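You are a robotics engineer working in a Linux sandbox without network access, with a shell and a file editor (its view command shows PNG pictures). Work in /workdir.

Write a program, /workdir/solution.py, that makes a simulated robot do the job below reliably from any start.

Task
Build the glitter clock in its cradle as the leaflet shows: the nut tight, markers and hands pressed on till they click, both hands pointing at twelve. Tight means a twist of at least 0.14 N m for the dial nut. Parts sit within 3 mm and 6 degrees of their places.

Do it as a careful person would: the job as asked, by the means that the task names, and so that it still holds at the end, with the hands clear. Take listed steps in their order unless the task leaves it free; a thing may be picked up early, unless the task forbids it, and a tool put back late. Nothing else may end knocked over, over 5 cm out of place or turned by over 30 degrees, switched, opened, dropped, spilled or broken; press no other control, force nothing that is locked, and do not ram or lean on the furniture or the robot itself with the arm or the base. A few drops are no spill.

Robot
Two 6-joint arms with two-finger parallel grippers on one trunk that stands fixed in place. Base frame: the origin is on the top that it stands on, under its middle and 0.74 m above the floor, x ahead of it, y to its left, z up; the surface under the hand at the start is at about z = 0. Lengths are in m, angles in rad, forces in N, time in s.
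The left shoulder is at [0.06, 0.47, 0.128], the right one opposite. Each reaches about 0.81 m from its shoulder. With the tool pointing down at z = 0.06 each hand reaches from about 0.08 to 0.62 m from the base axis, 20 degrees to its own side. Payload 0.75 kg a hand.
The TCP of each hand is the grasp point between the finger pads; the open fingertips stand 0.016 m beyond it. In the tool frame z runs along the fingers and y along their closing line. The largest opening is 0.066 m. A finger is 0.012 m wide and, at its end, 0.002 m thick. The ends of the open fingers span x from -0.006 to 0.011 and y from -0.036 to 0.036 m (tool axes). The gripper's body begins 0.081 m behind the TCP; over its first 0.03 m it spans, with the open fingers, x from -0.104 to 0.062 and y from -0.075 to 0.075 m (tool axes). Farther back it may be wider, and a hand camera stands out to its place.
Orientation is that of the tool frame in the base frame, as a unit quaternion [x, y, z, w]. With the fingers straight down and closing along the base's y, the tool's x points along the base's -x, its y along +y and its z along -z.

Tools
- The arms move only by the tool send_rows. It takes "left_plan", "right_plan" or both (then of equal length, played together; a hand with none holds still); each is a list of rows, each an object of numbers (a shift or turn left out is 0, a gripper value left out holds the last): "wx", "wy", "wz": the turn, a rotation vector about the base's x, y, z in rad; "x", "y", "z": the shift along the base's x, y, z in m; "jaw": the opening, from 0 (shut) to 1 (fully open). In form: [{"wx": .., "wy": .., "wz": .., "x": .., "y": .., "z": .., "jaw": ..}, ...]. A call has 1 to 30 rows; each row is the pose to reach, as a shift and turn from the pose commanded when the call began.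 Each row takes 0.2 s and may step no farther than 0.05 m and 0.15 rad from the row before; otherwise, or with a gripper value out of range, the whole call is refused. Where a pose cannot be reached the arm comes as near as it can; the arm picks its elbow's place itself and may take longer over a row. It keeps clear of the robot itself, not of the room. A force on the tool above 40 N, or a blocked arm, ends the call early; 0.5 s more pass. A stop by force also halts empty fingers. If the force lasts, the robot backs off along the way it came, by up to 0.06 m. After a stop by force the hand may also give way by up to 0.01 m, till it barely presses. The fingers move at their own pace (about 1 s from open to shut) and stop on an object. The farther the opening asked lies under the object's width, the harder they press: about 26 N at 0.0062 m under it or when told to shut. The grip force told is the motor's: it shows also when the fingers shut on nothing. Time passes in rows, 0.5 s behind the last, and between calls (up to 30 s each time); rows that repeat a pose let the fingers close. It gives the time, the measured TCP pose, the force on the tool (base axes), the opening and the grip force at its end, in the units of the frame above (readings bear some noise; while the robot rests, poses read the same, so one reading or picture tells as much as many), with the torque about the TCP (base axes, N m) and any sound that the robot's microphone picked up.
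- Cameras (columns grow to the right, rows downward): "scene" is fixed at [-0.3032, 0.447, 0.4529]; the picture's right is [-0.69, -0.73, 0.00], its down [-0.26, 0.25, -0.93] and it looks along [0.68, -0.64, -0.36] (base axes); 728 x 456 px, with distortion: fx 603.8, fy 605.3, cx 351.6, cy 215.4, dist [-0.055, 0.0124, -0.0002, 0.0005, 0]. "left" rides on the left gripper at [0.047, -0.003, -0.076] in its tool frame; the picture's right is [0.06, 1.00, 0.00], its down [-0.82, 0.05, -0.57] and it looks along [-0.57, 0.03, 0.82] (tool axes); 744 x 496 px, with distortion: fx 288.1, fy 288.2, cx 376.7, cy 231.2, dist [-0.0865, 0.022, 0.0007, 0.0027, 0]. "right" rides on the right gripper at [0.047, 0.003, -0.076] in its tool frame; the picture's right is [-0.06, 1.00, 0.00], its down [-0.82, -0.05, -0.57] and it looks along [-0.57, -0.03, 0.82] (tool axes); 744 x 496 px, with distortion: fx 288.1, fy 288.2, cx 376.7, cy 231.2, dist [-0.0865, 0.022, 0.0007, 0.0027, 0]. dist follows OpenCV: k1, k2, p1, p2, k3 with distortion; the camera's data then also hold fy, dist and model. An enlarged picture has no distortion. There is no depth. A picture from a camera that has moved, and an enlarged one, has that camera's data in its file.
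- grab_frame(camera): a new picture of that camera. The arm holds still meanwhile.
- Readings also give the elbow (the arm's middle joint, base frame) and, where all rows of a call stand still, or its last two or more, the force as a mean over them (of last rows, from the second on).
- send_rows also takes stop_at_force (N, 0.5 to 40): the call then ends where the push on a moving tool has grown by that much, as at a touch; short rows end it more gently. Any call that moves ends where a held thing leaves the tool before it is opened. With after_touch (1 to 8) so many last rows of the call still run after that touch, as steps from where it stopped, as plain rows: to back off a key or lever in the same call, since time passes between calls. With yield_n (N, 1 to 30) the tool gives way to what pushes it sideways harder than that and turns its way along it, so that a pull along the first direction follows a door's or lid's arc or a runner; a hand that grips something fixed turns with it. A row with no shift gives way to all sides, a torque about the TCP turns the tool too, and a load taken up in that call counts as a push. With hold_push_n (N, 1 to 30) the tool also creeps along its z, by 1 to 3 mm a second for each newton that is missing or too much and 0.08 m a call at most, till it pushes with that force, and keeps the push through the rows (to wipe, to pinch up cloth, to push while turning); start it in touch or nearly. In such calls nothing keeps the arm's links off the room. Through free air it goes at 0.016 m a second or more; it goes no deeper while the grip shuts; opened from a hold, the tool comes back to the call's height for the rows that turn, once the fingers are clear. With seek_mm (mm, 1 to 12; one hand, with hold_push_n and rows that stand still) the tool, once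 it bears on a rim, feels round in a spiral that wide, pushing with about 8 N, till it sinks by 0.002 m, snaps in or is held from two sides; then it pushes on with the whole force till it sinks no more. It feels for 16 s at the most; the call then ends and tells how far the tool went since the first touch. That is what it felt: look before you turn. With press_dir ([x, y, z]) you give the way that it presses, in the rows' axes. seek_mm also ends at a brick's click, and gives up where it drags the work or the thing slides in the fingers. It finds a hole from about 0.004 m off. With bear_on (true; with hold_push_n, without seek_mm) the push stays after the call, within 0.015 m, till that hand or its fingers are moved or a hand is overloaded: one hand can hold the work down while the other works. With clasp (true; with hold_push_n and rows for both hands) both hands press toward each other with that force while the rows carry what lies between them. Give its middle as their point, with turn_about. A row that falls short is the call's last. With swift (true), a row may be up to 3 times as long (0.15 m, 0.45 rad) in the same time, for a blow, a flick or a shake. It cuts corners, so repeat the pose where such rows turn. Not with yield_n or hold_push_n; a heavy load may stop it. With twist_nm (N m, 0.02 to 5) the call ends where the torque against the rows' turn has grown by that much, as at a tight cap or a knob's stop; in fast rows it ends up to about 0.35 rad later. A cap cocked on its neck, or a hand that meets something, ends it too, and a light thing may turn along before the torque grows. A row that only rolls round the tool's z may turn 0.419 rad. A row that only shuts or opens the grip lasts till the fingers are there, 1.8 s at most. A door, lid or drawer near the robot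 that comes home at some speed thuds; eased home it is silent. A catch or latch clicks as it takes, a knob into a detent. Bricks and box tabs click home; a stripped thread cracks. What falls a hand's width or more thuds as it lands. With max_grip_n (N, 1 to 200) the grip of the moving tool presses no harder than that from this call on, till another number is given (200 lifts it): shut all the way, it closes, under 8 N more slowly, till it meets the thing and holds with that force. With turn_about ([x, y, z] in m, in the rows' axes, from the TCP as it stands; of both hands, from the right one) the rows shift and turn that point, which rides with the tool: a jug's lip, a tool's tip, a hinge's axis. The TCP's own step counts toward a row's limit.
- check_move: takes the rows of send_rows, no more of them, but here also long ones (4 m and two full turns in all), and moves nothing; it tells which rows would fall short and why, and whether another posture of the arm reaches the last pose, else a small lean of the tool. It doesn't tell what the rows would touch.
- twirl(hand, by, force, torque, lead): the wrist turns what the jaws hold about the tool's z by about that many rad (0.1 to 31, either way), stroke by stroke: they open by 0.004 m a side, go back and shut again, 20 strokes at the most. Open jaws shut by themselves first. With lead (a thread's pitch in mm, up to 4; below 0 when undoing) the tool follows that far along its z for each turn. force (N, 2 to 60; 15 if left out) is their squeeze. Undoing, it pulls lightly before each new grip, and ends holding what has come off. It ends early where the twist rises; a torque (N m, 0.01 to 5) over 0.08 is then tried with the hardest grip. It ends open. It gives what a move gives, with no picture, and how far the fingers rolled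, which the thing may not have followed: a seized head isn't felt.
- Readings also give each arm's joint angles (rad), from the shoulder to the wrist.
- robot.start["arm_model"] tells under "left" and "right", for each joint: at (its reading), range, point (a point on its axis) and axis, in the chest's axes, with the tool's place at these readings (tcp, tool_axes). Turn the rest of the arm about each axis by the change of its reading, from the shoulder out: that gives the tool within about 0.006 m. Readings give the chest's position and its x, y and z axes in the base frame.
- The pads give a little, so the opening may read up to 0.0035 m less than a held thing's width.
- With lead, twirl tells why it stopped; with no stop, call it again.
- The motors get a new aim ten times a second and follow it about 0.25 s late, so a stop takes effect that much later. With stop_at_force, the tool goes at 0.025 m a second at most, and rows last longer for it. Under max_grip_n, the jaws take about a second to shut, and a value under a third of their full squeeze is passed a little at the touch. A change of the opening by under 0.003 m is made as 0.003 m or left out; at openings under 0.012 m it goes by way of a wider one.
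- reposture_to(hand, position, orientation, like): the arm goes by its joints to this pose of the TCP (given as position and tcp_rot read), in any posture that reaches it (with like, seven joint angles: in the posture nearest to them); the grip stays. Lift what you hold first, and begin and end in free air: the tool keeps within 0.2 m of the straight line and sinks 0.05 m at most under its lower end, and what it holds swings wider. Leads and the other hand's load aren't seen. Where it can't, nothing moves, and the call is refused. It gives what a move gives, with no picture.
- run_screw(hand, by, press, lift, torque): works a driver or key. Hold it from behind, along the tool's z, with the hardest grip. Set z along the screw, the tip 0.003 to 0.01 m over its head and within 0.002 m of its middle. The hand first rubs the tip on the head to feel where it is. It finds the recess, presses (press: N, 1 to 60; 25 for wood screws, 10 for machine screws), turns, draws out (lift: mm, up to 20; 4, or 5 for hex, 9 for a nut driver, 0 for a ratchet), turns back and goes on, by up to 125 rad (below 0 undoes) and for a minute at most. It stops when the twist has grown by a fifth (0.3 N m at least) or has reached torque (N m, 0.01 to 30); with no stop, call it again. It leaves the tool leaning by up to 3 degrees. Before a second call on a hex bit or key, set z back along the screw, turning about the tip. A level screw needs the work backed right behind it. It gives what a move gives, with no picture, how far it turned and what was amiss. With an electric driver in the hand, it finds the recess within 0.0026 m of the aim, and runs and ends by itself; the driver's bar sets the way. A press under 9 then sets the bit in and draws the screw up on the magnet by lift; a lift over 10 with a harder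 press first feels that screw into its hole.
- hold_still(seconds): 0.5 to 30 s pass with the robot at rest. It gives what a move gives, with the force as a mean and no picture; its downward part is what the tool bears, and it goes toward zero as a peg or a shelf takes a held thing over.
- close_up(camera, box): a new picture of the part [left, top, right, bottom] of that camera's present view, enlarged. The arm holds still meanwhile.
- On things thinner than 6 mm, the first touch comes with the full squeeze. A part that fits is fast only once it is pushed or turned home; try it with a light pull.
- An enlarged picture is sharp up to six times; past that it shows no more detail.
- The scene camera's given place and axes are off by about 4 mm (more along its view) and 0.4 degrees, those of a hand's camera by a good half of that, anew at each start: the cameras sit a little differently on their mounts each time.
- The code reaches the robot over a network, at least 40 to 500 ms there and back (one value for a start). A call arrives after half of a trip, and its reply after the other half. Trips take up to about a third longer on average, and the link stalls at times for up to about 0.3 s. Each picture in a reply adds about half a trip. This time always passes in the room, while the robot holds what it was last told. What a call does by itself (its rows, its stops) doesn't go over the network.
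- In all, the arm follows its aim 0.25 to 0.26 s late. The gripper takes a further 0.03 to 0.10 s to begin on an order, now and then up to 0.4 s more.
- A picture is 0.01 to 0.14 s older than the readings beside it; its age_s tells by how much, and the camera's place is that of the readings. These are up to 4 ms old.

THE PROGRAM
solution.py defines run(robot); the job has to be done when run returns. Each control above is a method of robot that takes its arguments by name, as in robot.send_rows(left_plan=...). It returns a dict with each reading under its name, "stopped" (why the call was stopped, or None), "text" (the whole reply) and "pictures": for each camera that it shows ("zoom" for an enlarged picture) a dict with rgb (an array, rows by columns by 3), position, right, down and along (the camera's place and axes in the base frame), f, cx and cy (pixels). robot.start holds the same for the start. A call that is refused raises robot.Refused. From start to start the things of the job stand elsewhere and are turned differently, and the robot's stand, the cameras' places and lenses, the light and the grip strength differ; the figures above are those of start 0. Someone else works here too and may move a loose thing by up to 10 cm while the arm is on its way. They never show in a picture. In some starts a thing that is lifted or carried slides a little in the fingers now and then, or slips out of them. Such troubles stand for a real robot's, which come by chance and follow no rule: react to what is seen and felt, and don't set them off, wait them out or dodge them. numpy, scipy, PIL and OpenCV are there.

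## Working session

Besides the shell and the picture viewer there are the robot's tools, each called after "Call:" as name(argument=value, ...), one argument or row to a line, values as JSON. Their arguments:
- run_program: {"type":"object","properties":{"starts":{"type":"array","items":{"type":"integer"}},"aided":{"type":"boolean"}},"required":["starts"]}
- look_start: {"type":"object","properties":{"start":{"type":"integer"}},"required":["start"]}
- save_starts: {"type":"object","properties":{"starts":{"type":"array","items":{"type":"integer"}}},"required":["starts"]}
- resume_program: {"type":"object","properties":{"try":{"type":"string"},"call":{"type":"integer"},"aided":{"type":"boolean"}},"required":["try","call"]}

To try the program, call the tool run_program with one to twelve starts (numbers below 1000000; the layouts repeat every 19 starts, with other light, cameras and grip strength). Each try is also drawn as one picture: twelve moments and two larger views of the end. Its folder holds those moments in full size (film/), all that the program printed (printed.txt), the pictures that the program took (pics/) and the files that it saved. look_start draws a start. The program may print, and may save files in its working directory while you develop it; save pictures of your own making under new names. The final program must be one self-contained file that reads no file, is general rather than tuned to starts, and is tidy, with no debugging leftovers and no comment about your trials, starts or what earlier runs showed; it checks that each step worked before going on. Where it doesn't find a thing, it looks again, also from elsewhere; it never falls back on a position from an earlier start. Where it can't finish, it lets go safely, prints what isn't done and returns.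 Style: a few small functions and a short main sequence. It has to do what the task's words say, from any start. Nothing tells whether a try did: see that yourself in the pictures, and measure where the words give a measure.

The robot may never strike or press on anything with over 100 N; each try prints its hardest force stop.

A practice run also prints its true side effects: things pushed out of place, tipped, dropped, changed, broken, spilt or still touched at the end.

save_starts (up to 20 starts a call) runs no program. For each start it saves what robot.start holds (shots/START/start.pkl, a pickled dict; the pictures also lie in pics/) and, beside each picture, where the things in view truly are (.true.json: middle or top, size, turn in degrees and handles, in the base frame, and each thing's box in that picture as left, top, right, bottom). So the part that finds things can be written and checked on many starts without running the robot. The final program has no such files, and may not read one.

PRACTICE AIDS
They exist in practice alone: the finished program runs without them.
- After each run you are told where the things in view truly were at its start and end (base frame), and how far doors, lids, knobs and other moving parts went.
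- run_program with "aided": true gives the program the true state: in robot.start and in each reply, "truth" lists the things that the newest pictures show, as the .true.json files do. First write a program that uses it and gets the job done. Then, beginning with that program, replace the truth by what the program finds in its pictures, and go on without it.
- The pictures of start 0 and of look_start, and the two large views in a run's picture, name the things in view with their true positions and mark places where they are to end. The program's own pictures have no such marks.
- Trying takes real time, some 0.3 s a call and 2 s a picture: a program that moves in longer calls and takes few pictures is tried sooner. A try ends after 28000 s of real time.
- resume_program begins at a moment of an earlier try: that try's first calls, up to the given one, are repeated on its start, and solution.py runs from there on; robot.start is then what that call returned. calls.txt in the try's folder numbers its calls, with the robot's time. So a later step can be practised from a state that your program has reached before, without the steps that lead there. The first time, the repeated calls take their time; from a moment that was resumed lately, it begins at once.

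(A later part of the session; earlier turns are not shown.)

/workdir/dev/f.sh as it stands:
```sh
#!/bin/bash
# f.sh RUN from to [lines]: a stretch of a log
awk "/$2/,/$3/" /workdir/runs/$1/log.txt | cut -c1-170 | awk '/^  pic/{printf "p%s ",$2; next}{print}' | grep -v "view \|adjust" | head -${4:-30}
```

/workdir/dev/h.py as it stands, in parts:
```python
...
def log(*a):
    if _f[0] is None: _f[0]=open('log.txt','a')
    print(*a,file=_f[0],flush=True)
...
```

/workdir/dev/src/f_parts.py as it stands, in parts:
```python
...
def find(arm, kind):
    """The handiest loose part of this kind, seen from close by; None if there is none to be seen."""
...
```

```bash
cd /workdir; bash dev/f.sh 054_start24 "STEP the minute hand's direction 0" "FINISHED" 70 | cut -c1-140 | grep -v "CRAMP" | head -30;  bash dev/f.sh 054_start25 "STEP the minute hand 0" "direction 2" 70 | cut -c1-140 | grep -v "CRAMP\|recog"; grep -h pointing runs/054_start{19,23,26,27,28}/log.txt; grep -h "inspected.*hand" runs/05[14]*/log.txt | awk '{print $2,$NF}' | tr '\n' ' '
```

```text
STEP the minute hand's direction 0 t 2266.0 call 1062
p307 p308   inspected minute hand [ -0.3  -0.3  -0.3 -14.1  -3.9 -13.7] 0.18
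  pointing -0.8 [ -0.3  -0.2  -0.3 -14.1  -3.9 -13.7]
p309 p310   inspected minute hand [ -0.2  -0.2  -0.3   5.6 -12.1 -49.9] 0.17
  pointing -2.9 [ -0.2  -0.2  -0.3   5.6 -12.1 -49.9]
p311 p312   inspected minute hand [ -0.1  -0.3  -0.5   1.6  -2.1 -21.9] 0.18
  pointing -1.3 [ -0.1  -0.3  -0.5   1.6  -2.1 -21.9]
TROUBLE the minute hand's direction the minute hand does not point at twelve
p313 p314 p315 p316 p317 p318 p319 p320 STEP the minute hand's direction 1 t 2325.8 call 1091
p321 p322   inspected minute hand [ -0.2  -0.2  -0.3  -2.2  -3.1 -17.6] 0.19
  pointing -1.0 [ -0.2  -0.2  -0.3  -2.2  -3.1 -17.6]
p323 p324   inspected minute hand [ -0.2  -0.5  -0.1 -21.1  -5.2 -15.8] 0.18
  pointing -0.9 [ -0.2  -0.5  -0.1 -21.1  -5.2 -15.8]
p325 p326   inspected minute hand [ -0.3  -0.3  -0.1 -12.3  -8.4 -21.1] 0.19
  pointing -1.2 [ -0.3  -0.3  -0.1 -12.3  -8.4 -21.1]
TROUBLE the minute hand's direction the minute hand does not point at twelve
p327 p328 p329 p330 p331 p332 p333 p334 p335 p336 p337 STEP the minute hand's direction 2 t 2409.0 call 1127
p338 p339   inspected minute hand [ -0.1  -0.3  -0.4 -14.7 -11.4 -19.2] 0.19
  pointing -1.1 [ -0.1  -0.3  -0.4 -14.7 -11.4 -19.2]
p340 p341   inspected minute hand [ -0.1  -0.3  -0.4 -15.4  -4.0   1.3] 0.17
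  pointing 0.1 [ -0.1  -0.3  -0.4 -15.4  -4.0   1.3]
p342 p343   inspected minute hand [ -0.1  -0.1  -0.3 -10.3 -14.7 -20.4] 0.18
  pointing -1.2 [ -0.1  -0.1  -0.3 -10.3 -14.7 -20.4]
TROUBLE the minute hand's direction the minute hand does not point at twelve
p344 p345 p346 p347 p348 p349 p350 p351 STEP the minute hand's direction 3 t 2465.4 call 1155
p352 p353   inspected minute hand [ -0.2  -0.1  -0.1  15.4   1.3 -207.3] 0.65
  pointing -11.9 [ -0.2  -0.1  -0.1  15.4   1.3 -207.3]
  plan minute hand right 0.5 0.3
p354    hover [ -0.5  -0.3  -0.0   0.3   3.5  -0.3] 0.66
   down [ -1.0  -0.5   1.3  -0.7  -0.2  -1.8]
STEP the minute hand 0 t 1631.9 call 913
  examined minute hand [346.5  43.6   4.4] -103 0.75
  plan minute hand right 2.7 2.4
p262    hover [  0.2  -0.4  -0.0  -1.8   0.5   1.0] 0.81
   down [ -0.4  -2.7  -0.9  -3.0   5.6  -5.3]
   gripped 0.0148 [ -0.5   0.2  -0.6   4.1  -1.5   0.7]
p263    hold [  0.8  -0.1  -0.4  -5.0  -2.7   6.6] 0.91 0.0148
p264    hold [ -0.4   0.2   0.1   0.5  -5.9  -7.7] 0.68 0.0148
p265    sight [  0.0   0.0   0.0  -0.4  -0.2  -7.0] 0.81 260
p266    hold [ -0.2  -0.0  -0.2  -0.4   4.8   5.6] 0.71 0.0148
p267    sight [ -0.1   0.0  -0.0   0.3  -0.5   0.1] 0.81 249
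   lower [  1.8   1.7   4.3  12.8 -10.8   0.4] [ -2.5  -2.6  -2.7]
p268    hold [  0.3  -0.0  -0.0  -2.9   0.2  11.6] 0.36 0.0148
   pressed 0 4.5 False
p269    hold [ -0.5  -0.0  -0.2  -2.8   1.8  -3.8] 0.32 0.0148
p270    sight [  0.1  -0.0   0.3   0.0   0.8  -0.2] 0.81 244
   lower [  1.1  -0.9   0.3   1.1  -2.9 -15.1] [  0.5   0.3  -0.8]
p271    hold [  0.1  -0.1  -0.1  -1.4  -0.9  -1.3] 0.35 0.0148
   pressed 1 7.2 False
p272    sight [ -0.5  -0.8  -0.3  -0.1   0.3   0.0] 0.55 160
   lower [  0.7   1.0   0.5   8.3   1.7  -1.1] [  0.9   2.0   2.0]
  [974 send_rows] None ['heard: snap']
  cpu 2.7
CHECKPOINT s19 call 976 t 1741.3
STEP the minute hand's direction 0 t 1741.3 call 976
p273 p274   inspected minute hand [ -0.0   0.1  -0.0 -17.1  -8.7   0.9] 0.15
  pointing 0.0 [ -0.0   0.1  -0.0 -17.1  -8.7   0.9]
p275 p276   inspected minute hand [ -0.1   0.2  -0.4  -3.2   4.3   0.8] 0.17
  pointing 0.0 [ -0.1   0.2  -0.4  -3.2   4.3   0.8]
p277 p278   inspected minute hand [ -0.0  -0.0  -0.2 -18.8  -3.7   5.7] 0.16
  pointing 0.3 [ -0.0  -0.0  -0.2 -18.8  -3.7   5.7]
TROUBLE the minute hand's direction the minute hand does not point at twelve
p279 p280 p281 p282 p283 p284 p285 p286 STEP the minute hand's direction 1 t 1787.4 call 1004
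p287 p288   inspected minute hand [  0.1   0.2  -0.2 -14.2   5.0  -5.4] 0.19
  pointing -0.3 [  0.1   0.2  -0.2 -14.2   5.0  -5.4]
p289 p290   inspected minute hand [  0.0   0.0  -0.4 -14.5   0.3   4.5] 0.16
  pointing 0.3 [  0.0   0.0  -0.4 -14.5   0.3   4.5]
p291 p292   inspected minute hand [ -0.0   0.3  -0.7  -1.6   8.0   1.9] 0.17
  pointing 0.1 [ -0.0   0.3  -0.7  -1.6   8.0   1.9]
TROUBLE the minute hand's direction the minute hand does not point at twelve
  offset [ -0.7  -2.5]
p312 p313 p314 STEP the minute hand's direction 2 t 1893.2 call 1062
  pointing 0.1 [  0.3  -0.6   0.1 -11.0 -13.0   1.9]
  pointing 0.1 [  0.3  -0.1   0.3  -0.3 -15.5   1.0]
  pointing -0.1 [  0.4   0.5  -0.1 -31.8  10.2  -2.6]
  pointing 0.6 [ -0.6  -0.3  -0.4   5.1   2.7  11.0]
  pointing 0.6 [  0.2   0.1   0.3 -38.9   2.0   9.9]
  pointing -0.4 [  0.1  -0.2  -0.1 -21.2   5.8  -7.2]
  pointing 0.1 [ -0.7  -0.2  -0.1   1.0  12.6   1.1]
  pointing -0.6 [  0.5   0.1  -0.5   4.6   6.8 -10.5]
  pointing 0.3 [ -0.3   0.5   0.5   2.4  14.2   5.9]
  pointing 0.2 [ -0.1   0.2  -0.7   6.3 -19.8   4.0]
hour 0.52 minute 0.5 hour 0.67 minute 0.52 hour 0.68 minute 0.53 hour 0.59 minute 0.18 minute 0.17 minute 0.18 minute 0.19 minute 0.18 minute 0.19 minute 0.19 minute 0.17 minute 0.18 minute 0.65 minute 0.56 hour 0.63 minute 0.15 minute 0.17 minute 0.16 minute 0.19 minute 0.16 minute 0.17 minute 0.17 minute 0.17 minute 0.18 minute 0.16 minute 0.15 minute 0.18 minute 0.15 minute 0.19 minute 0.17 minute 0.19 minute 0.18 minute 0.16 hour 0.57 minute 0.55 hour 0.71 minute 0.58 hour 0.61 minute 0.44 
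```

```bash
cd /workdir/dev; bash f.sh 054_start24 "STEP the minute hand 0" "direction 0" 70 | cut -c1-140 | grep -v "CRAMP\|recog" | tail -12; bash f.sh 054_start24 "direction 3" "FINISHED" 70 | cut -c1-140 | grep -v "CRAMP\|recog" | tail -9; python3 o.py 054_start25 4 400 266 267 268 269 270 271 272 273; cp /tmp/m1.png /tmp/a.png;  python3 o.py 054_start24 4 400 303 305 306 307; python3 -c "
import cv2,numpy as np; cv2.imwrite('/tmp/m1.png',np.vstack([cv2.imread('/tmp/a.png'),cv2.imread('/tmp/m1.png')]))"
```

```text
p301    hold [  0.4  -0.0  -0.1  -0.1  -6.2  -0.6] 0.13 0.0144
p302    hold [  0.8  -0.0   0.2  -0.1  -1.5  -0.2] 0.04 0.0142
p303    sight [ -0.1  -0.1  -0.1  -1.1   2.0  -5.2] 0.46 131
p304    hold [ -0.3   0.1  -0.1   0.3   1.6   1.4] 0.08 0.0142
p305    sight [ -0.2   0.2   0.1   0.3   1.6  -0.1] 0.44 126
   lower [ -0.4   0.2   2.2   7.3   0.5  -2.1] [  0.3   0.3  -0.9]
  [1058 send_rows] None ['heard: snap']
p306    hold [  0.6   0.1   0.1   0.5  -1.9   4.3] 0.09 0.0142
   pressed 0 5.9 True
  cpu 1.8
CHECKPOINT s19 call 1062 t 2266.0
STEP the minute hand's direction 0 t 2266.0 call 1062
   gripped 0.0148 [ -1.0   0.1   1.6   3.4   1.4  -1.9]
  [1170 send_rows] None ['heard: pop']
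  [1171 send_rows] None ['heard: snap']
p355 p356   inspected minute hand [  0.0   0.0  -0.5   6.4  -2.0   4.1] 0.56
  pointing 0.0 [ -0.4  -0.6  -0.7   8.2  -1.2   0.7]
  cpu 13.5
CHECKPOINT s20 call 1177 t 2520.4
STEP clear 0 t 2520.4 call 1177
FINISHED 2524.2 1178
```

View /tmp/m1.png

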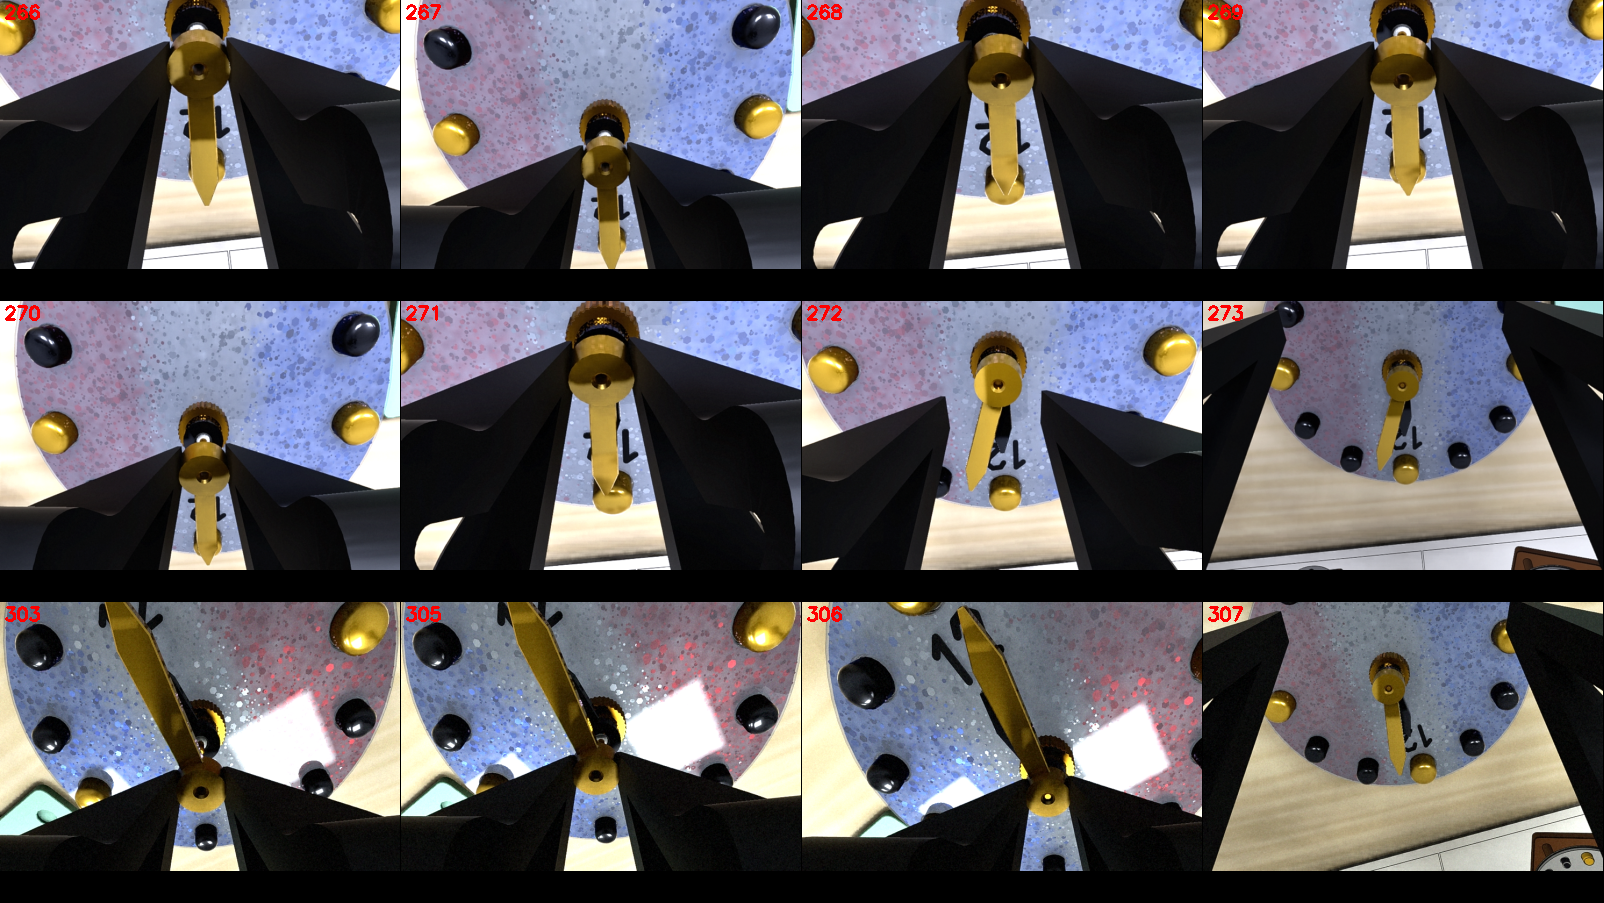

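```bash
cd /workdir; python3 - <<'E'
import glob,re,numpy as np
for d in sorted(glob.glob('runs/04[4-9]_*')+glob.glob('runs/05[14]_*')):
    try: L=open(d+'/log.txt').read()
    except: continue
    if 'STEP tightening' not in L: continue
    L=L[L.index('STEP tightening'):]; L=L[:L.find('CHECKPOINT')]
    out=[]; 
    for l in L.split('\n'):
        if l.startswith('   stroke'): out.append(l.split()[1]+('/'+l.split()[2] if l.split()[2]!='0' else ''))
        if 'torque grew' in l: out.append('!')
        if l.startswith('   sight'): out.append('(%.0f°)'%(float(re.findall(r'-?[\d.]+',l)[5])*.0573))
    k=out.index('!') if '!' in out else len(out)-4
    print(d[5:],' '.join(out[max(k-2,0):][:16]))
E
grep -h "heard" runs/04[4-9]*/log.txt runs/05*/log.txt | sed 's/.*heard//' | sort | uniq -c; cd dev; python3 o.py 054_start24 3 500 299 300 301
```

```text
049_start15 35.5 (-0°) ! 37.9 (-1°) 38.5/0.31 (-1°) 38.6/0.29
049_start16 35.3 (-1°) ! 37.9 (1°) 38.2/0.32 (-2°) 38.5/0.3
049_start17 35.3 (-1°) ! 38.1 (2°) 39.2/0.22 (-2°) 39.9/0.24 (-2°) 40.7/0.25
049_start18 35.3 (0°) ! 37.9 (0°) 38.2/0.27 (-1°) 38.4/0.29
051_start19 35.6 (-0°) ! 37.9 (1°) 38.2/0.3 (-3°) 38.6/0.31
051_start22 35.8 (1°) ! 39.0 (-2°) 39.4/0.25 (-2°) 40.3/0.22
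051_start23 35.8 (1°) ! 38.0 (1°) 38.4/0.27 (-2°) 39.0/0.27
054_start19 35.8 (-0°) ! 38.9 (0°) 39.4/0.3 (-3°) 40.0/0.32
054_start21 35.3 (-0°) ! 38.0 (-3°) 38.4/0.3 (-3°) 39.2/0.26
054_start23 35.8 (0°) ! 38.9 (-0°) 39.8/0.23 (-1°) 40.0/0.31
054_start24 35.3 (-0°) ! 37.9 (1°) 38.2/0.34 (-2°) 38.5/0.34
054_start25 35.6 (0°) ! 38.1 (-1°) 38.6/0.3 (-2°) 39.4/0.18 (-1°) 39.7/0.19 (-0°) 40.4/0.21
054_start26 35.9 (-0°) ! 37.9 (1°) 38.2/0.27 (-2°) 38.6/0.23
054_start27 35.4 (0°) ! 38.4 (1°) 39.2/0.21 (-3°) 39.7/0.2 (0°) 40.0/0.25 (-1°) 40.4/0.18
054_start28 (1°) (0°) ! 0.1 (-2°) 0.4/0.25 (-2°) 0.7/0.27
      2 : pop']
    183 : snap']
      1 : thud']
```

```bash
cd /workdir/dev; wc -l src/*; cat build.py; cat full_stub.py
```

```text
      0 src/__pycache__
    111 src/a_geom.py
    366 src/b_vision.py
    263 src/c_arm.py
    154 src/d_scene.py
     96 src/e_survey.py
    225 src/f_parts.py
    289 src/g_skills.py
    281 src/h_job.py
   1785 total
"""join src/*.py into one file, without the DEV lines"""
import glob,re,sys
HEAD='''"""Builds the glitter clock in its cradle.

The right arm builds, and the left one fetches what lies beyond its reach. Each arm first learns, from pictures of
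one thing, what its readings miss. Every part is found by fitting its shape to the hand camera's pictures, and is
lined up with its seat by looking at both.
"""
'''
parts=[]
for f in sorted(glob.glob('/workdir/dev/src/*.py')):
    parts.append('\n'.join(l for l in open(f).read().split('\n') if '# DEV' not in l).strip('\n'))
s=HEAD+'\n\n\n'.join(parts)+'\n'
assert 'log(' not in s.replace('np.log(','')
open(sys.argv[1] if len(sys.argv)>1 else '/workdir/dev/built.py','w').write(s)
print(len(s.split('\n')),'lines; longest',max(map(len,s.split('\n'))))
import sys; sys.path.insert(0,'/workdir/dev')
from x2 import *
cv2.setNumThreads(1); LIMIT[:]=2600,4000; quiet('settle')
def run(robot):
    robot,st,R,L=begin(robot); go(robot,st,R)wc: src/__pycache__: Is a directory
```

```bash
cd /workdir/dev; cat src/g_skills.py
```

```text
from f_parts import *  # DEV


# ---------------------------------------------------------------- taking and putting down

# How each part is held, in mm: where the fingertips go, its width there, and the opening to come with.
GRIPS = {MOVEMENT: ((0, 0, 10), 56, 66), SHAFT: ((0, 0, 24), 8, 66), DIAL: ((76.15, 0, 5), 8.5, 17.5),
         NUT: ((0, 2.8, 2), 21.8, 33), LARGE: ((0, 0, 7.5), 15.8, 27), SMALL: ((0, 0, 7.5), 12.6, 24),
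         HOUR_HAND: ((0, 0, 2), 15.8, 27), MINUTE_HAND: ((0, 0, 2), 15.8, 27)}


def hover(shape):
    """How far over its grip the fingers are well clear of a part."""
    return max(np.vstack(shape.bulk)[:, 2].max() - GRIPS[shape.kind][0][2] * MM, 0.008) + 0.02


def grasps(shape, pitches):
    """Tool poses for gripping a part, in the frame of its kind, and what each one costs."""
    point, pitches = np.array(GRIPS[shape.kind][0]) * MM, np.array(pitches) * DEG
    if shape in LYING:
        leans, sunk = np.array([-40, -27, -14, 0, 10, 20, 27, 34, 40, 46]) * DEG, turns(2) @ pose((0, 0, -2 * MM))
        by_its_sides = spin(0, -leans)[:, None] @ sunk @ downward(np.pi / 2)
        by_its_ends = spin(1, pitches[::2])[:, None] @ sunk @ downward(0)
        tools = inv(shape.laying) @ pose((0, 0, shape.radius)) @ np.vstack([by_its_sides, by_its_ends])
        costs = np.r_[np.minimum(((leans - 35 * DEG) / (20 * DEG)) ** 2, 3), 7 + pitches[::2] ** 2]
        return tools.reshape(-1, 4, 4), np.repeat(costs, 2)
    yaws = np.arange(0, 360, 90 if shape is DIAL else 180 if shape is MOVEMENT else 15) * DEG
    yaws = yaws[np.abs(np.sin(yaws)) < 0.6] if shape in HANDS else yaws
    pitched = downward(-np.pi / 2, pitches) @ pose(np.outer(pitches, (-7 * MM, 0, 0)))
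    tools = spin(2, yaws)[:, None, None] @ pose(point) @ turns(1 + (shape is DIAL))[:, None] @ pitched
    costs = (pitches / (15 * DEG)) ** 2 + (shape in HANDS) * 4 * np.sin(yaws)[:, None, None] ** 2
    return tools.reshape(-1, 4, 4), np.broadcast_to(costs, tools.shape[:3]).ravel()


Plan = collections.namedtuple("Plan", "cost grasp goal")


def plan(arm, thing, goals, goal_costs=0.0, pitches=(0,), handle=None, base=None):
    """The best grasp of a thing together with the best of its goal poses for that grasp, or None.

    If the goals are on a base, the hand's camera should not face away from that.
    """
    def awkwardness(tools):
        return sum(arm.awkwardness(raised(tools, height), GRIPS[thing.shape.kind][2] * MM, [thing])
                   for height in (0, 6 * MM, hover(thing.shape)))

    tools, costs = grasps(handle or thing.shape, pitches)
    costs, best = costs + awkwardness(thing.pose @ thing.shape.laying @ tools), Plan(np.inf, None, None)
    for index in costs.argsort()[:14]:
        if costs[index] < best.cost and len(goals):
            totals = costs[index] + goal_costs + awkwardness(goals @ tools[index])
            if base:
                behind = moved(inv(goals @ tools[index]), base.place[None])[:, 0, 0]
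                totals += (np.maximum(behind, 0) / 0.04) ** 2 + 0.2 * CHANCE.random(len(goals))
            if totals.min() < best.cost:
                best = Plan(totals.min(), tools[index], goals[totals.argmin()])
    log("  plan", thing.shape.name, arm.side, np.round(best.cost, 1), np.round(costs.min(), 1))  # DEV
    return best if np.isfinite(best.cost) else None


def look_at_load(arm):
    """Measure how the load sits in the fingers."""
    load = arm.load
    picture = arm.picture(load.middle, load.shape.size.max() / 2 + 0.008, of_load=True)
    slack = (3, 1, 3, 6, 6, 6) if load.shape is DIAL else (2, 0.4, 1.2, 1.5, 4, 3)
    fit = Fit([picture], load.shape, load.pose, slack, (4, 2.5, 1.5, 1, 0.7), pivot=inv(arm.hold))
    log("   hold", np.round(to_vector(inv(arm.tool) @ fit.pose @ inv(arm.hold)) * 1e3, 1), round(fit.match, 2), arm.width)  # DEV
    load.pose, arm.hold = fit.pose, inv(arm.tool) @ fit.pose


def grab(arm, thing, grasp):
    """Go over a thing, look once more where it is, and grip it."""
    shape = thing.shape
    _, width, opening = GRIPS[SHAFT if shape is MOVEMENT and grasp[2, 3] > shape.height else shape.kind]
    grasp, thing.sure = shape.laying @ grasp, False
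    arm.travel(raised(thing.pose @ grasp, hover(shape)), opening * MM)
    picture = arm.picture(thing.middle, shape.size.max() / 2 + 0.012)
    fit = Fit([picture], shape, thing.pose, (3, 3, 0.7, 1, 1, 5), (4, 2.5, 1.5, 1))
    log("   hover", np.round(difference(fit.pose, thing.pose) * 1e3, 1), round(fit.match, 2))  # DEV
    if fit.match < (0.15 if thing.askew else 0.3):
        raise Trouble(f"the {shape.name} is no longer where it was")
    thing.pose = fit.pose
    tool = thing.pose @ grasp
    for _ in range(4):
        arm.glide(raised(tool, 0.013))
        arm.settle(raised(tool, 0.013), MM)
        arm.glide(tool, step=0.005)
        log("   down", np.round(difference(arm.tool, tool) * 1e3, 1))  # DEV
        if (arm.tool - tool)[2, 3] < 5 * MM:
            arm.settle(tool, 1.4 * MM, 2)
        if norm((arm.tool - tool)[:3, 3]) < 3.8 * MM:
            break
    arm.grip(0)
    log("   gripped", arm.width, np.round(difference(arm.tool, tool) * 1e3, 1))  # DEV
    if abs(arm.width / MM - width) > 4:
        arm.grip(opening * MM)
        raise Trouble(f"the fingers did not get hold of the {shape.name}")
    centring = pose((0, (inv(grasp) - inv(arm.tool) @ thing.pose)[1, 3], 0))
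    arm.hold, arm.held_width = centring @ inv(arm.tool) @ thing.pose @ shape.laying, arm.width
    arm.load, thing.shape, thing.askew = thing, shape.kind, False


def take(arm, thing, grasp):
    grab(arm, thing, grasp)
    arm.glide(raised(arm.tool, 0.03), step=0.006)
    look_at_load(arm)


def let_go(arm):
    thing, arm.load = arm.load, None
    arm.grip(GRIPS[thing.shape][2] * MM)
    arm.glide(raised(arm.tool, hover(thing.shape)), step=0.006)


def carry(arm, goal, height):
    arm.travel(raised(goal, height) @ inv(arm.hold), step=0.025)


def set_down(arm, grasp, goal):
    """Put the load down, with the hand turned as planned even if the load has shifted in it."""
    thing, tool = arm.load, goal @ grasp
    arm.travel(raised(tool, 0.025), step=0.025)
    look_at_load(arm)
    tool[:3, 3] += (goal - tool @ arm.hold)[:3, 3]
    arm.settle(raised(tool, 0.006), 2 * MM, 3)
    if arm.lower(tool) > 7 * MM:
        raise Trouble(f"something is in the way of the {thing.shape.name}")
    let_go(arm)
    middle = thing.middle * (1, 1, 0)
    thing.pose = goal if thing.shape is DIAL else pose(middle) @ spin(2, heading(goal)) @ pose(-thing.shape.middle * (1, 1, 0))


def free_places(arm, builder, thing, shape):
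    """Poses on the bare table, handy for the builder, in which the arm might put a thing down, and their costs."""
    clearance = 0.035 + max(shape.size[:2]) / 2
    spots = GROUND[::4, ::4].reshape(-1, 3)
    spots = spots[(spots[:, 0] > 0.07) & (norm(spots - builder.shoulder, axis=1) < 0.58)]
    spots = spots[arm.scene.gap(spots[:, None] + (0, 0, clearance), [thing]) > clearance - MM / 10]
    reach, own_reach = (norm((spots - each.shoulder)[:, :2], axis=1) for each in (builder, arm))
    upright = pose(spots + (0, 0, 0.01)) @ downward(builder.bearing(spots.T))
    costs = (np.min([builder.awkwardness(upright @ turn, 0.035, [thing]) for turn in turns(4)], 0, initial=np.inf)
             + ((reach - 0.42) / 0.12) ** 2 + 30 * np.maximum(own_reach - 0.55, 0) + 4 * norm(spots - thing.place, axis=1)
             + CHANCE.random(len(spots)))
    best = [index for index in costs.argsort()[:24:2] if np.isfinite(costs[index])]
    tilts = np.array([0, 8, 15] if thing.shape in LYING and shape not in LYING else [0]) * DEG
    attitudes = (turns(18)[:, None] @ spin(0, -tilts) @ shape.laying).reshape(-1, 4, 4)
    points = moved(attitudes, np.vstack(shape.kind.solids))
    attitudes[:, :3, 3] -= np.c_[(points.max(1) + points.min(1))[:, :2] / 2, points[..., 2].min(1)]
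    goals = (pose(spots[best])[:, None] @ attitudes).reshape(-1, 4, 4)
    costs = (costs[best, None] + np.resize((tilts / (10 * DEG)) ** 2, len(attitudes))).ravel()
    if shape in LYING and best:
        tools, grasp_costs = grasps(shape, [0])
        handiest = tools[grasp_costs.argsort()[:2]]
        costs += 6 + np.min([builder.awkwardness(goals @ tool, 0.027, [thing], ample=0.015) for tool in handiest], 0, initial=8)
    return goals, costs


# ---------------------------------------------------------------- joining parts

def sight(arm, base, point, radius):
    """Settle from one picture, past the load, just where a part of the clock is."""
    fit = Fit([arm.picture(point, radius)], base.shape, base.pose, (4, 4, 1, 0.3, 0.3, 3), (6, 2.5, 1), 300)
    log("   sight", np.round(difference(fit.pose, base.pose) * 1e3, 1), round(fit.match, 2), round(fit.support))  # DEV
    if fit.match < 0.17:
        base.sure = False
        raise Trouble(f"the {base.shape.name} is no longer where it was")
    arm.scene.move(base, fit.pose)


def aim(arm, base, seat, heights):
    """Hold the load right over its seat on the base, by looking at both from ever lower heights."""
    for height in heights:
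        arm.settle(raised(base.pose @ seat, height) @ inv(arm.hold), MM, 3)
        look_at_load(arm)
        sight(arm, base, (base.pose @ seat)[:3, 3], 0.1 if base.shape is CRADLE else 0.05)


def tip_in(arm, goal):
    """Put the movement into its pocket corner first, and slide it against the walls there as it comes level."""
    aside, heights, tilts = np.array([(2, 14, 5), (2, 11, 5), (2, 8.5, 5), (2, 6.2, 5), (2, 6.2, 5), (0, 6.2, 5), (-1.5, 6.2, 5),
                                      (-1.5, 5, 4), (-1.7, 3.5, 2.7), (-2, 2, 1.3), (-2, 0.5, 0), (-2, -1, 0)]).T
    tools = goal @ from_vector(np.c_[aside * MM, aside * MM, heights * MM, tilts * DEG, -tilts * DEG, 0 * tilts]) @ inv(arm.hold)
    arm.settle(tools[0])
    arm.feel(tools[1:])
    log("   tipped", np.round(difference(arm.tool @ arm.hold, goal) * 1e3, 1), arm.force)  # DEV


def twist(arm):
    """The torque with which the wrist turns clockwise, from its reading and from how far it trails its aim."""
    return (arm.reply[arm.side + "_torque"][2] + 11.5 * (arm.aimed - arm.joints)[5] - 0.02) / 2


def tighten(arm, dial):
    """Run the nut down its thread in long strokes of the wrist, and finish with short ones till the fingers slip."""
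    opening, turned, snug, peaks = GRIPS[NUT][2] * MM, 0, False, []
    tools = turns(72) @ pose((0, TIP[0], FACE + 6 * MM)) @ downward(-np.pi / 2)
    angles = arm.joints_for(dial.pose @ tools)[:, 5]
    clock = [thing for thing in arm.scene.things if thing.fitted]
    free = np.isfinite(arm.awkwardness(dial.pose @ tools, opening, clock, least=0.01)) & (abs(angles) < 2.3)
    spans = [np.min(angles[~free & (angles > angle)], initial=2.3) - angle - 0.1 for angle in angles] * free
    tool, span = tools[spans.argmax()], spans.max()
    if span < 0.8:
        raise Trouble("there is no room to turn the nut")
    arm.anchor()
    arm.travel(raised(dial.pose @ tool, 0.03), opening)
    for _ in range(int(60 / span) + 10):
        sight(arm, dial, dial.middle, 0.05)
        arm.settle(raised(dial.pose @ tool, -min(turned / 12, 2.5) * MM), 0.6 * MM if snug else MM)
        start, peak = arm.joints[5], 0
        arm.grip(0)
        if abs(arm.width / MM - GRIPS[NUT][1] + 1) > 2.5:
            arm.grip(opening)
            raise Trouble("the nut is not on its thread")
        if snug:
            arm.push(3, 6)
            for _ in range(7):
                arm.roll(0.15, 0.1)
                peak = max(peak, twist(arm))
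                log("    twist", round(twist(arm), 2), arm.width)  # DEV
                if peak > 0.27 or peak > 0.17 and twist(arm) < peak - 0.06:
                    break
            arm.push(-6)
            snug = peak > 0.14
            peaks += [peak] * int(snug)
        else:
            snug = arm.roll(span, 0.38 if turned < 28 else 0.15, twist_nm=0.12)
        turned += arm.joints[5] - start
        log("   stroke", round(turned, 1), round(peak, 2), np.round((inv(dial.pose) @ arm.tool @ pose(-TIP * (1, 0, 0)))[:3, 3] * 1e3, 1))  # DEV
        arm.grip(opening)
        if snug and not peak:
            arm.anchor()
        arm.roll(start - arm.joints[5])
        if sum(peak > 0.22 for peak in peaks) >= 2 or len(peaks) >= 4:
            break
    arm.glide(raised(arm.tool, 0.03))
    if max(peaks, default=0) < 0.19:
        raise Trouble("the nut does not get tight")


# Heights over the dial's underside, in mm: of the rim that a part has to get past, and of where it comes to rest.
SEATS = {NUT: (29.8, 14.5), LARGE: (10, 5), SMALL: (10, 5), HOUR_HAND: (29.8, 21), MINUTE_HAND: (35.8, 30)}


def insert(arm, dial, seat, tries):
    """Line the load up with its seat, a little aside after failed tries, and lower it; tells how far past the rim."""
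    depth = np.subtract(*SEATS[arm.load.shape]) * MM
    arm.glide(raised(dial.pose @ seat, depth + 8 * MM) @ inv(arm.hold), step=0.005)
    aim(arm, dial, seat, [depth + 8 * MM])
    aside = (tries > 1) * 0.7 * MM * np.array([np.cos(2.4 * tries), np.sin(2.4 * tries), 0])
    tool = pose(aside) @ dial.pose @ seat @ inv(arm.hold)
    arm.settle(raised(tool, depth + 2 * MM), 0.45 * MM, 8)
    return depth - arm.lower(raised(tool, max(depth - 8 * MM, 0) if arm.load.shape in HANDS else 0))


def press_from_above(arm, dial, part, force):
    """Press on a part that stands loose in its seat, with the fingertips together or, for a hand, astride the pin."""
    sight(arm, dial, part.middle, 0.05)
    tool = pose(part.place + (0, 0, part.shape.height), arm.tool[:3, :3])
    arm.glide(raised(tool, 0.012), opening=7 * MM if part.shape in HANDS else 0, rest=8)
    arm.settle(raised(tool, 4 * MM), 0.6 * MM, 6)
    arm.lower(tool)
    arm.press(force)
    arm.glide(raised(tool, 0.02), step=0.005)


def click_in(arm, dial, seat):
    """Press the load into its seat on the dial till it clicks, and let it go."""
    part, (rim, rest), arm.snapped = arm.load, SEATS[arm.load.shape], False
    carry(arm, dial.pose @ seat, (rim - rest + 25) * MM)
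    aim(arm, dial, seat, [(rim - rest + 20) * MM])
    for tries in range(10):
        depth = insert(arm, dial, seat, tries)
        if depth > 0.7 * MM or tries:
            arm.press(min(27 + 2 * tries, 33))
            look_at_load(arm)
            depth = rim * MM - (part.place - dial.place)[2]
        log("   pressed", tries, round(depth * 1e3, 1), arm.snapped)  # DEV
        if arm.snapped or depth > (4.5 * MM if part.shape in HANDS else np.clip(arm.hold[2, 3] - 2.5 * MM, MM, 2 * MM)):
            break
    else:
        raise Trouble(f"the {part.shape.name} does not go in")
    let_go(arm)
    part.pose, part.fitted = dial.pose @ seat, True
    for force in (29, 34, 38):
        if not arm.snapped:
            press_from_above(arm, dial, part, force)
    if not arm.snapped:
        part.fitted = False
        raise Trouble(f"the {part.shape.name} has not clicked")
```

```bash
cd /workdir/dev; cat src/h_job.py
```

```text
from g_skills import *  # DEV


# ---------------------------------------------------------------- fetching parts with both arms

PITCHES = range(-40, 41, 10)


def work_with(arm):
    """Get the other arm out of the way; the helping arm is calibrated on the tray when it is first needed."""
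    park(arm.partner)
    if not arm.calibrated:
        arm.errors, tray = 0 * arm.errors, copy.copy(arm.scene.the(TRAY))
        look_round(arm)
        calibrate(arm, tray)
        offset = (arm.scene.the(TRAY).place - tray.place)[:2]
        log("  offset", offset * 1e3)  # DEV
        arm.errors[:2] += offset * (norm(offset) < 0.05)


def best_move(arm, builder, thing):
    """The best plan for putting a part where the builder can take it well; if need be, it stays on its side."""
    plans = []
    for shape in [thing.shape.kind] + [thing.shape] * (thing.shape in LYING):
        goals, costs = free_places(arm, builder, thing, shape)
        plans.append(plan(arm, thing, goals, costs + 3 * (arm is not builder), PITCHES, SHAFT if shape is MOVEMENT else None))
    return min(filter(None, plans), key=lambda move: move.cost, default=None)


def bring_nearer(builder, thing):
    """Move a part with the arm that can do so more easily."""
    arm, move, other = builder, best_move(builder, builder, thing), best_move(builder.partner, builder, thing)
    if other and not (move and move.cost < other.cost):
        arm = builder.partner
        work_with(arm)
        (measure if thing.shape in BIG else examine)(arm, thing)
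        move, thing.sure = thing.sure and thing.shape.kind in GRIPS and best_move(arm, builder, thing), False
    if move:
        take(arm, thing, move.grasp)
        return set_down(arm, move.grasp, move.goal)
    thing.setbacks += 1
    if thing.setbacks > 2:
        raise Trouble(f"the {thing.shape.name} cannot be gripped")


def fetch(arm, kind, base, seats):
    """Take a part of this kind in a grasp that suits one of its seats on the base; tells which."""
    for _ in range(8):
        work_with(arm)
        thing = locate(arm, kind) if kind in BIG else find(arm, kind)
        if thing is None:
            raise Trouble(f"no {kind.name} is to be seen")
        move = thing.shape not in LYING and not thing.askew and plan(arm, thing, base.pose @ seats, 0, (-10, 0, 10), base=base)
        if move:
            take(arm, thing, move.grasp)
            return inv(base.pose) @ move.goal
        bring_nearer(arm, thing)
    raise Trouble(f"the {kind.name} cannot be brought within reach")


# ---------------------------------------------------------------- the steps of the leaflet

POCKET_FLOOR, DIAL_SEAT = 29.3 * MM, 12.7 * MM


def survey(arm):
    """Find the things on the table, and calibrate the arm on the dial."""
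    def discover(shape, level):
        fit = spot_best(scene, pictures, shape, level)
        if fit is None:
            raise Trouble(f"the {shape.name} is not to be seen")
        log("  discovered", shape.name, to_vector(fit.pose) * 1e3, round(fit.match, 2))  # DEV
        scene.things.append(Thing(shape, levelled(fit.pose, level)))
        return scene.things[-1]

    scene, arm.errors, arm.calibrated, DIAL.pattern = arm.scene, 0 * arm.errors, False, None
    scene.things.clear()
    park(arm.partner)
    pictures = look_round(arm)
    dial = discover(DIAL, STAND.height)
    scene.chart(pictures, dial)
    learn_dial(arm, dial, calibrate(arm, dial))
    pictures = [arm.develop(picture.data) for picture in pictures]
    scene.chart(pictures, dial)
    for shape in (CRADLE, MOVEMENT, TRAY):
        discover(shape, 0)
    for picture in pictures:
        notice(scene, picture)


def inspect(arm, thing):
    """The pose that a part which was just put down truly has."""
    pictures = []
    for yaw in (-55 * DEG, 55 * DEG):
        look_at(arm, thing.middle, thing.shape.radius + 0.12, yaw, 30)
        pictures.append(arm.picture(thing.middle + (0, 0, thing.shape.height), thing.shape.radius + 0.01))
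    fit = Fit(pictures, thing.shape, thing.pose, (3, 3, 3, 5, 5, 5), (6, 4, 2, 1, 0.5))
    log("  inspected", thing.shape.name, np.round(difference(fit.pose, thing.pose) * 1e3, 1), round(fit.match, 2))  # DEV
    thing.pose, thing.sure = fit.pose, fit.match > 0.25
    return fit.pose


def is_at(thing, frame, shift, turn):
    miss = difference(thing.pose, frame)
    log("  is_at", thing.shape.name, np.round(miss * 1e3, 1))  # DEV
    return thing.sure and norm(miss[:2]) < shift and abs(miss[2]) < 2.5 * MM and norm(miss[3:]) < turn


def fit_movement(arm):
    cradle, movement = locate(arm, CRADLE), arm.scene.the(MOVEMENT)
    seat = fetch(arm, MOVEMENT, cradle, pose([(0, 0, POCKET_FLOOR)]))
    carry(arm, cradle.pose @ seat, 0.04)
    aim(arm, cradle, seat, (0.03, 0.012))
    tip_in(arm, cradle.pose @ seat)
    let_go(arm)
    inspect(arm, movement)
    if not is_at(movement, cradle.pose @ seat, 8 * MM, 4 * DEG):
        raise Trouble("the movement does not lie in its pocket")
    cradle.pose, movement.pose = levelled(movement.pose, 0), levelled(movement.pose, POCKET_FLOOR)
    cradle.fitted = movement.fitted = True


def glimpse(arm, movement):
    """Hold the dial beside the movement, to see past it where that is."""
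    aside = pose(-1.45 * inv(arm.hold)[:3, 3] * (1, 1, 0))
    tools = raised(movement.pose, DIAL_SEAT + 0.05) @ turns(12) @ aside @ inv(arm.hold)
    costs = arm.awkwardness(tools, arm.width) + wrapped(np.arange(12) * np.pi / 6) ** 2
    if np.isfinite(costs.min()):
        arm.travel(tools[costs.argmin()], step=0.025)
        look_at_load(arm)
        sight(arm, movement, movement.middle, 0.05)


def fit_dial(arm):
    scene = arm.scene
    movement, dial = locate(arm, MOVEMENT), locate(arm, DIAL)
    if dial.place[2] > 0.03 and norm(dial.place - movement.place) > 0.1:
        scene.stand.pose = levelled(dial.pose, 0)
    seat = fetch(arm, DIAL, movement, pose([(0, 0, DIAL_SEAT)]))
    glimpse(arm, movement)
    goal = movement.pose @ seat
    carry(arm, goal, 0.05)
    for _ in range(3):
        for height in (0.04, 0.033, 0.025):
            look_at_load(arm)
            arm.settle(raised(goal, height) @ inv(arm.hold), 0.6 * MM, 6)
        if arm.lower(goal @ inv(arm.hold)) < 4 * MM:
            break
    let_go(arm)
    inspect(arm, dial)
    if not is_at(dial, goal, 4 * MM, 4 * DEG):
        raise Trouble("the dial does not lie on the movement")
    dial.pose, dial.fitted = levelled(dial.pose, POCKET_FLOOR + DIAL_SEAT), True
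    for thing in (movement, scene.the(CRADLE)):
        thing.pose[:2, 3] = dial.place[:2]


def start_nut(arm):
    dial, (rim, rest) = locate(arm, DIAL), SEATS[NUT]
    seat = fetch(arm, NUT, dial, pose((0, 0, rest * MM)) @ turns(24))
    nut = arm.load
    carry(arm, dial.pose @ seat, (rim - rest + 25) * MM)
    aim(arm, dial, seat, [(rim - rest + 20) * MM])
    if not any(insert(arm, dial, seat, tries) > (rim - rest - 3) * MM for tries in range(6)):
        raise Trouble("the nut does not go down the shaft")
    let_go(arm)
    nut.pose, nut.fitted = raised(dial.pose, FACE), True


def tighten_nut(arm):
    tighten(arm, locate(arm, DIAL))


def fit_marker(arm, hour):
    dial, kind = locate(arm, DIAL), SMALL if hour % 3 else LARGE
    click_in(arm, dial, fetch(arm, kind, dial, pose(MM * np.r_[socket_place(hour), SEATS[kind][1]]) @ turns(24)))


def fit_hand(arm, kind):
    dial = locate(arm, DIAL)
    click_in(arm, dial, fetch(arm, kind, dial, pose([(0, 0, SEATS[kind][1] * MM)])))


def point_at_twelve(arm, kind):
    """Measure where a hand points, and turn it by its hub if that is not twelve."""
    dial, hand = locate(arm, DIAL), arm.scene.the(kind)
    for _ in range(3):
        goal = raised(dial.pose, SEATS[kind][1] * MM)
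        inspect(arm, hand)
        error = heading(inv(goal) @ hand.pose)
        log("  pointing", round(error / DEG, 1), np.round(difference(hand.pose, goal) * 1e3, 1))  # DEV
        if hand.sure and abs(error) < 3 * DEG:
            return
        hand.pose = goal @ spin(2, error * hand.sure)
        move = hand.sure and plan(arm, hand, goal[None])
        if move:
            grab(arm, hand, move.grasp)
            arm.roll(error, 0.03)
            let_go(arm)
    raise Trouble(f"the {kind.name} does not point at twelve")


STEPS = [("finding the parts", survey), ("the movement", fit_movement), ("the dial", fit_dial),
         ("putting on the nut", start_nut), ("tightening the nut", tighten_nut),
         *[(f"the marker at {hour}", fit_marker, hour) for hour in (12, 3, 6, 9, 1, 2, 4, 5, 7, 8, 10, 11)],
         ("the hour hand", fit_hand, HOUR_HAND), ("the hour hand's direction", point_at_twelve, HOUR_HAND),
         ("the minute hand", fit_hand, MINUTE_HAND), ("the minute hand's direction", point_at_twelve, MINUTE_HAND)]


# ---------------------------------------------------------------- the main sequence

def lift(arm):
    if arm.tool[2, 3] < 0.12:
        lifted = pose(np.outer((0.04, 0.03, 0.02, 0.01, 0), (0, 0, 1))) @ arm.tool
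        arm.glide(lifted[arm.gap(arm.joints_for(lifted), arm.width).argmax()], step=0.006)


def put_aside(arm, builder):
    """Put the load on a free place in whatever attitude its grasp allows; the dial goes back on its stand."""
    thing = arm.load
    places = [free_places(arm, builder, thing, shape) for shape in (thing.shape, *LYING) if shape.kind is thing.shape]
    goals, costs = map(np.concatenate, zip(*places))
    if thing.shape is DIAL:
        goals, costs = raised(arm.scene.stand.pose, STAND.height) @ turns(12), 0
    costs = costs + sum(arm.awkwardness(raised(goals, height) @ inv(arm.hold), GRIPS[thing.shape][2] * MM)
                        for height in (3 * MM, 0.025))
    if not np.isfinite(costs).any():
        raise Trouble(f"there is no place to put the {thing.shape.name} down")
    set_down(arm, inv(arm.hold), goals[costs.argmin()])


def recover(builder, thorough):
    """Lift the hands, look at the table afresh, and put down what is held."""
    lift(builder)
    lift(builder.partner)
    if builder.scene.the(TRAY) is None:
        return
    arm = builder.partner if builder.partner.load else builder
    work_with(arm)
    search(arm)
    if arm.load:
        put_aside(arm, builder)
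    elif thorough:
        work_with(builder.partner)
        search(builder.partner)
    work_with(builder)


def withdraw(builder):
    for arm in (builder.partner, builder):
        if arm.load:
            lift(arm)
            put_aside(arm, builder)
        park(arm)


def attempt(builder, name, step, *details):
    """Carry out a step, starting it afresh after trouble; tells whether it is done."""
    for count in range(6):
        try:
            if count:
                recover(builder, count % 3 == 2)
            log("STEP", name, count, "t", builder.robot.t, "call", builder.robot.n)  # DEV
            step(builder, *details)
            return True
        except (Trouble, ValueError, cv2.error, builder.robot.Refused) as trouble:
            print(f"Trouble with {name}: {trouble}")
            isinstance(trouble, Trouble) or log(__import__("traceback").format_exc())  # DEV
            log("TROUBLE", name, trouble)  # DEV
    return False


def run(robot):
    scene = Scene()
    builder, helper = Arm(robot, "right", scene), Arm(robot, "left", scene)
    builder.partner, helper.partner = helper, builder
    for index, step in enumerate(STEPS):
        if not attempt(builder, *step):
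            print("Not done:", ", ".join(name for name, *_ in STEPS[index:]))
            break
    attempt(builder, "clearing the hands", withdraw)
```

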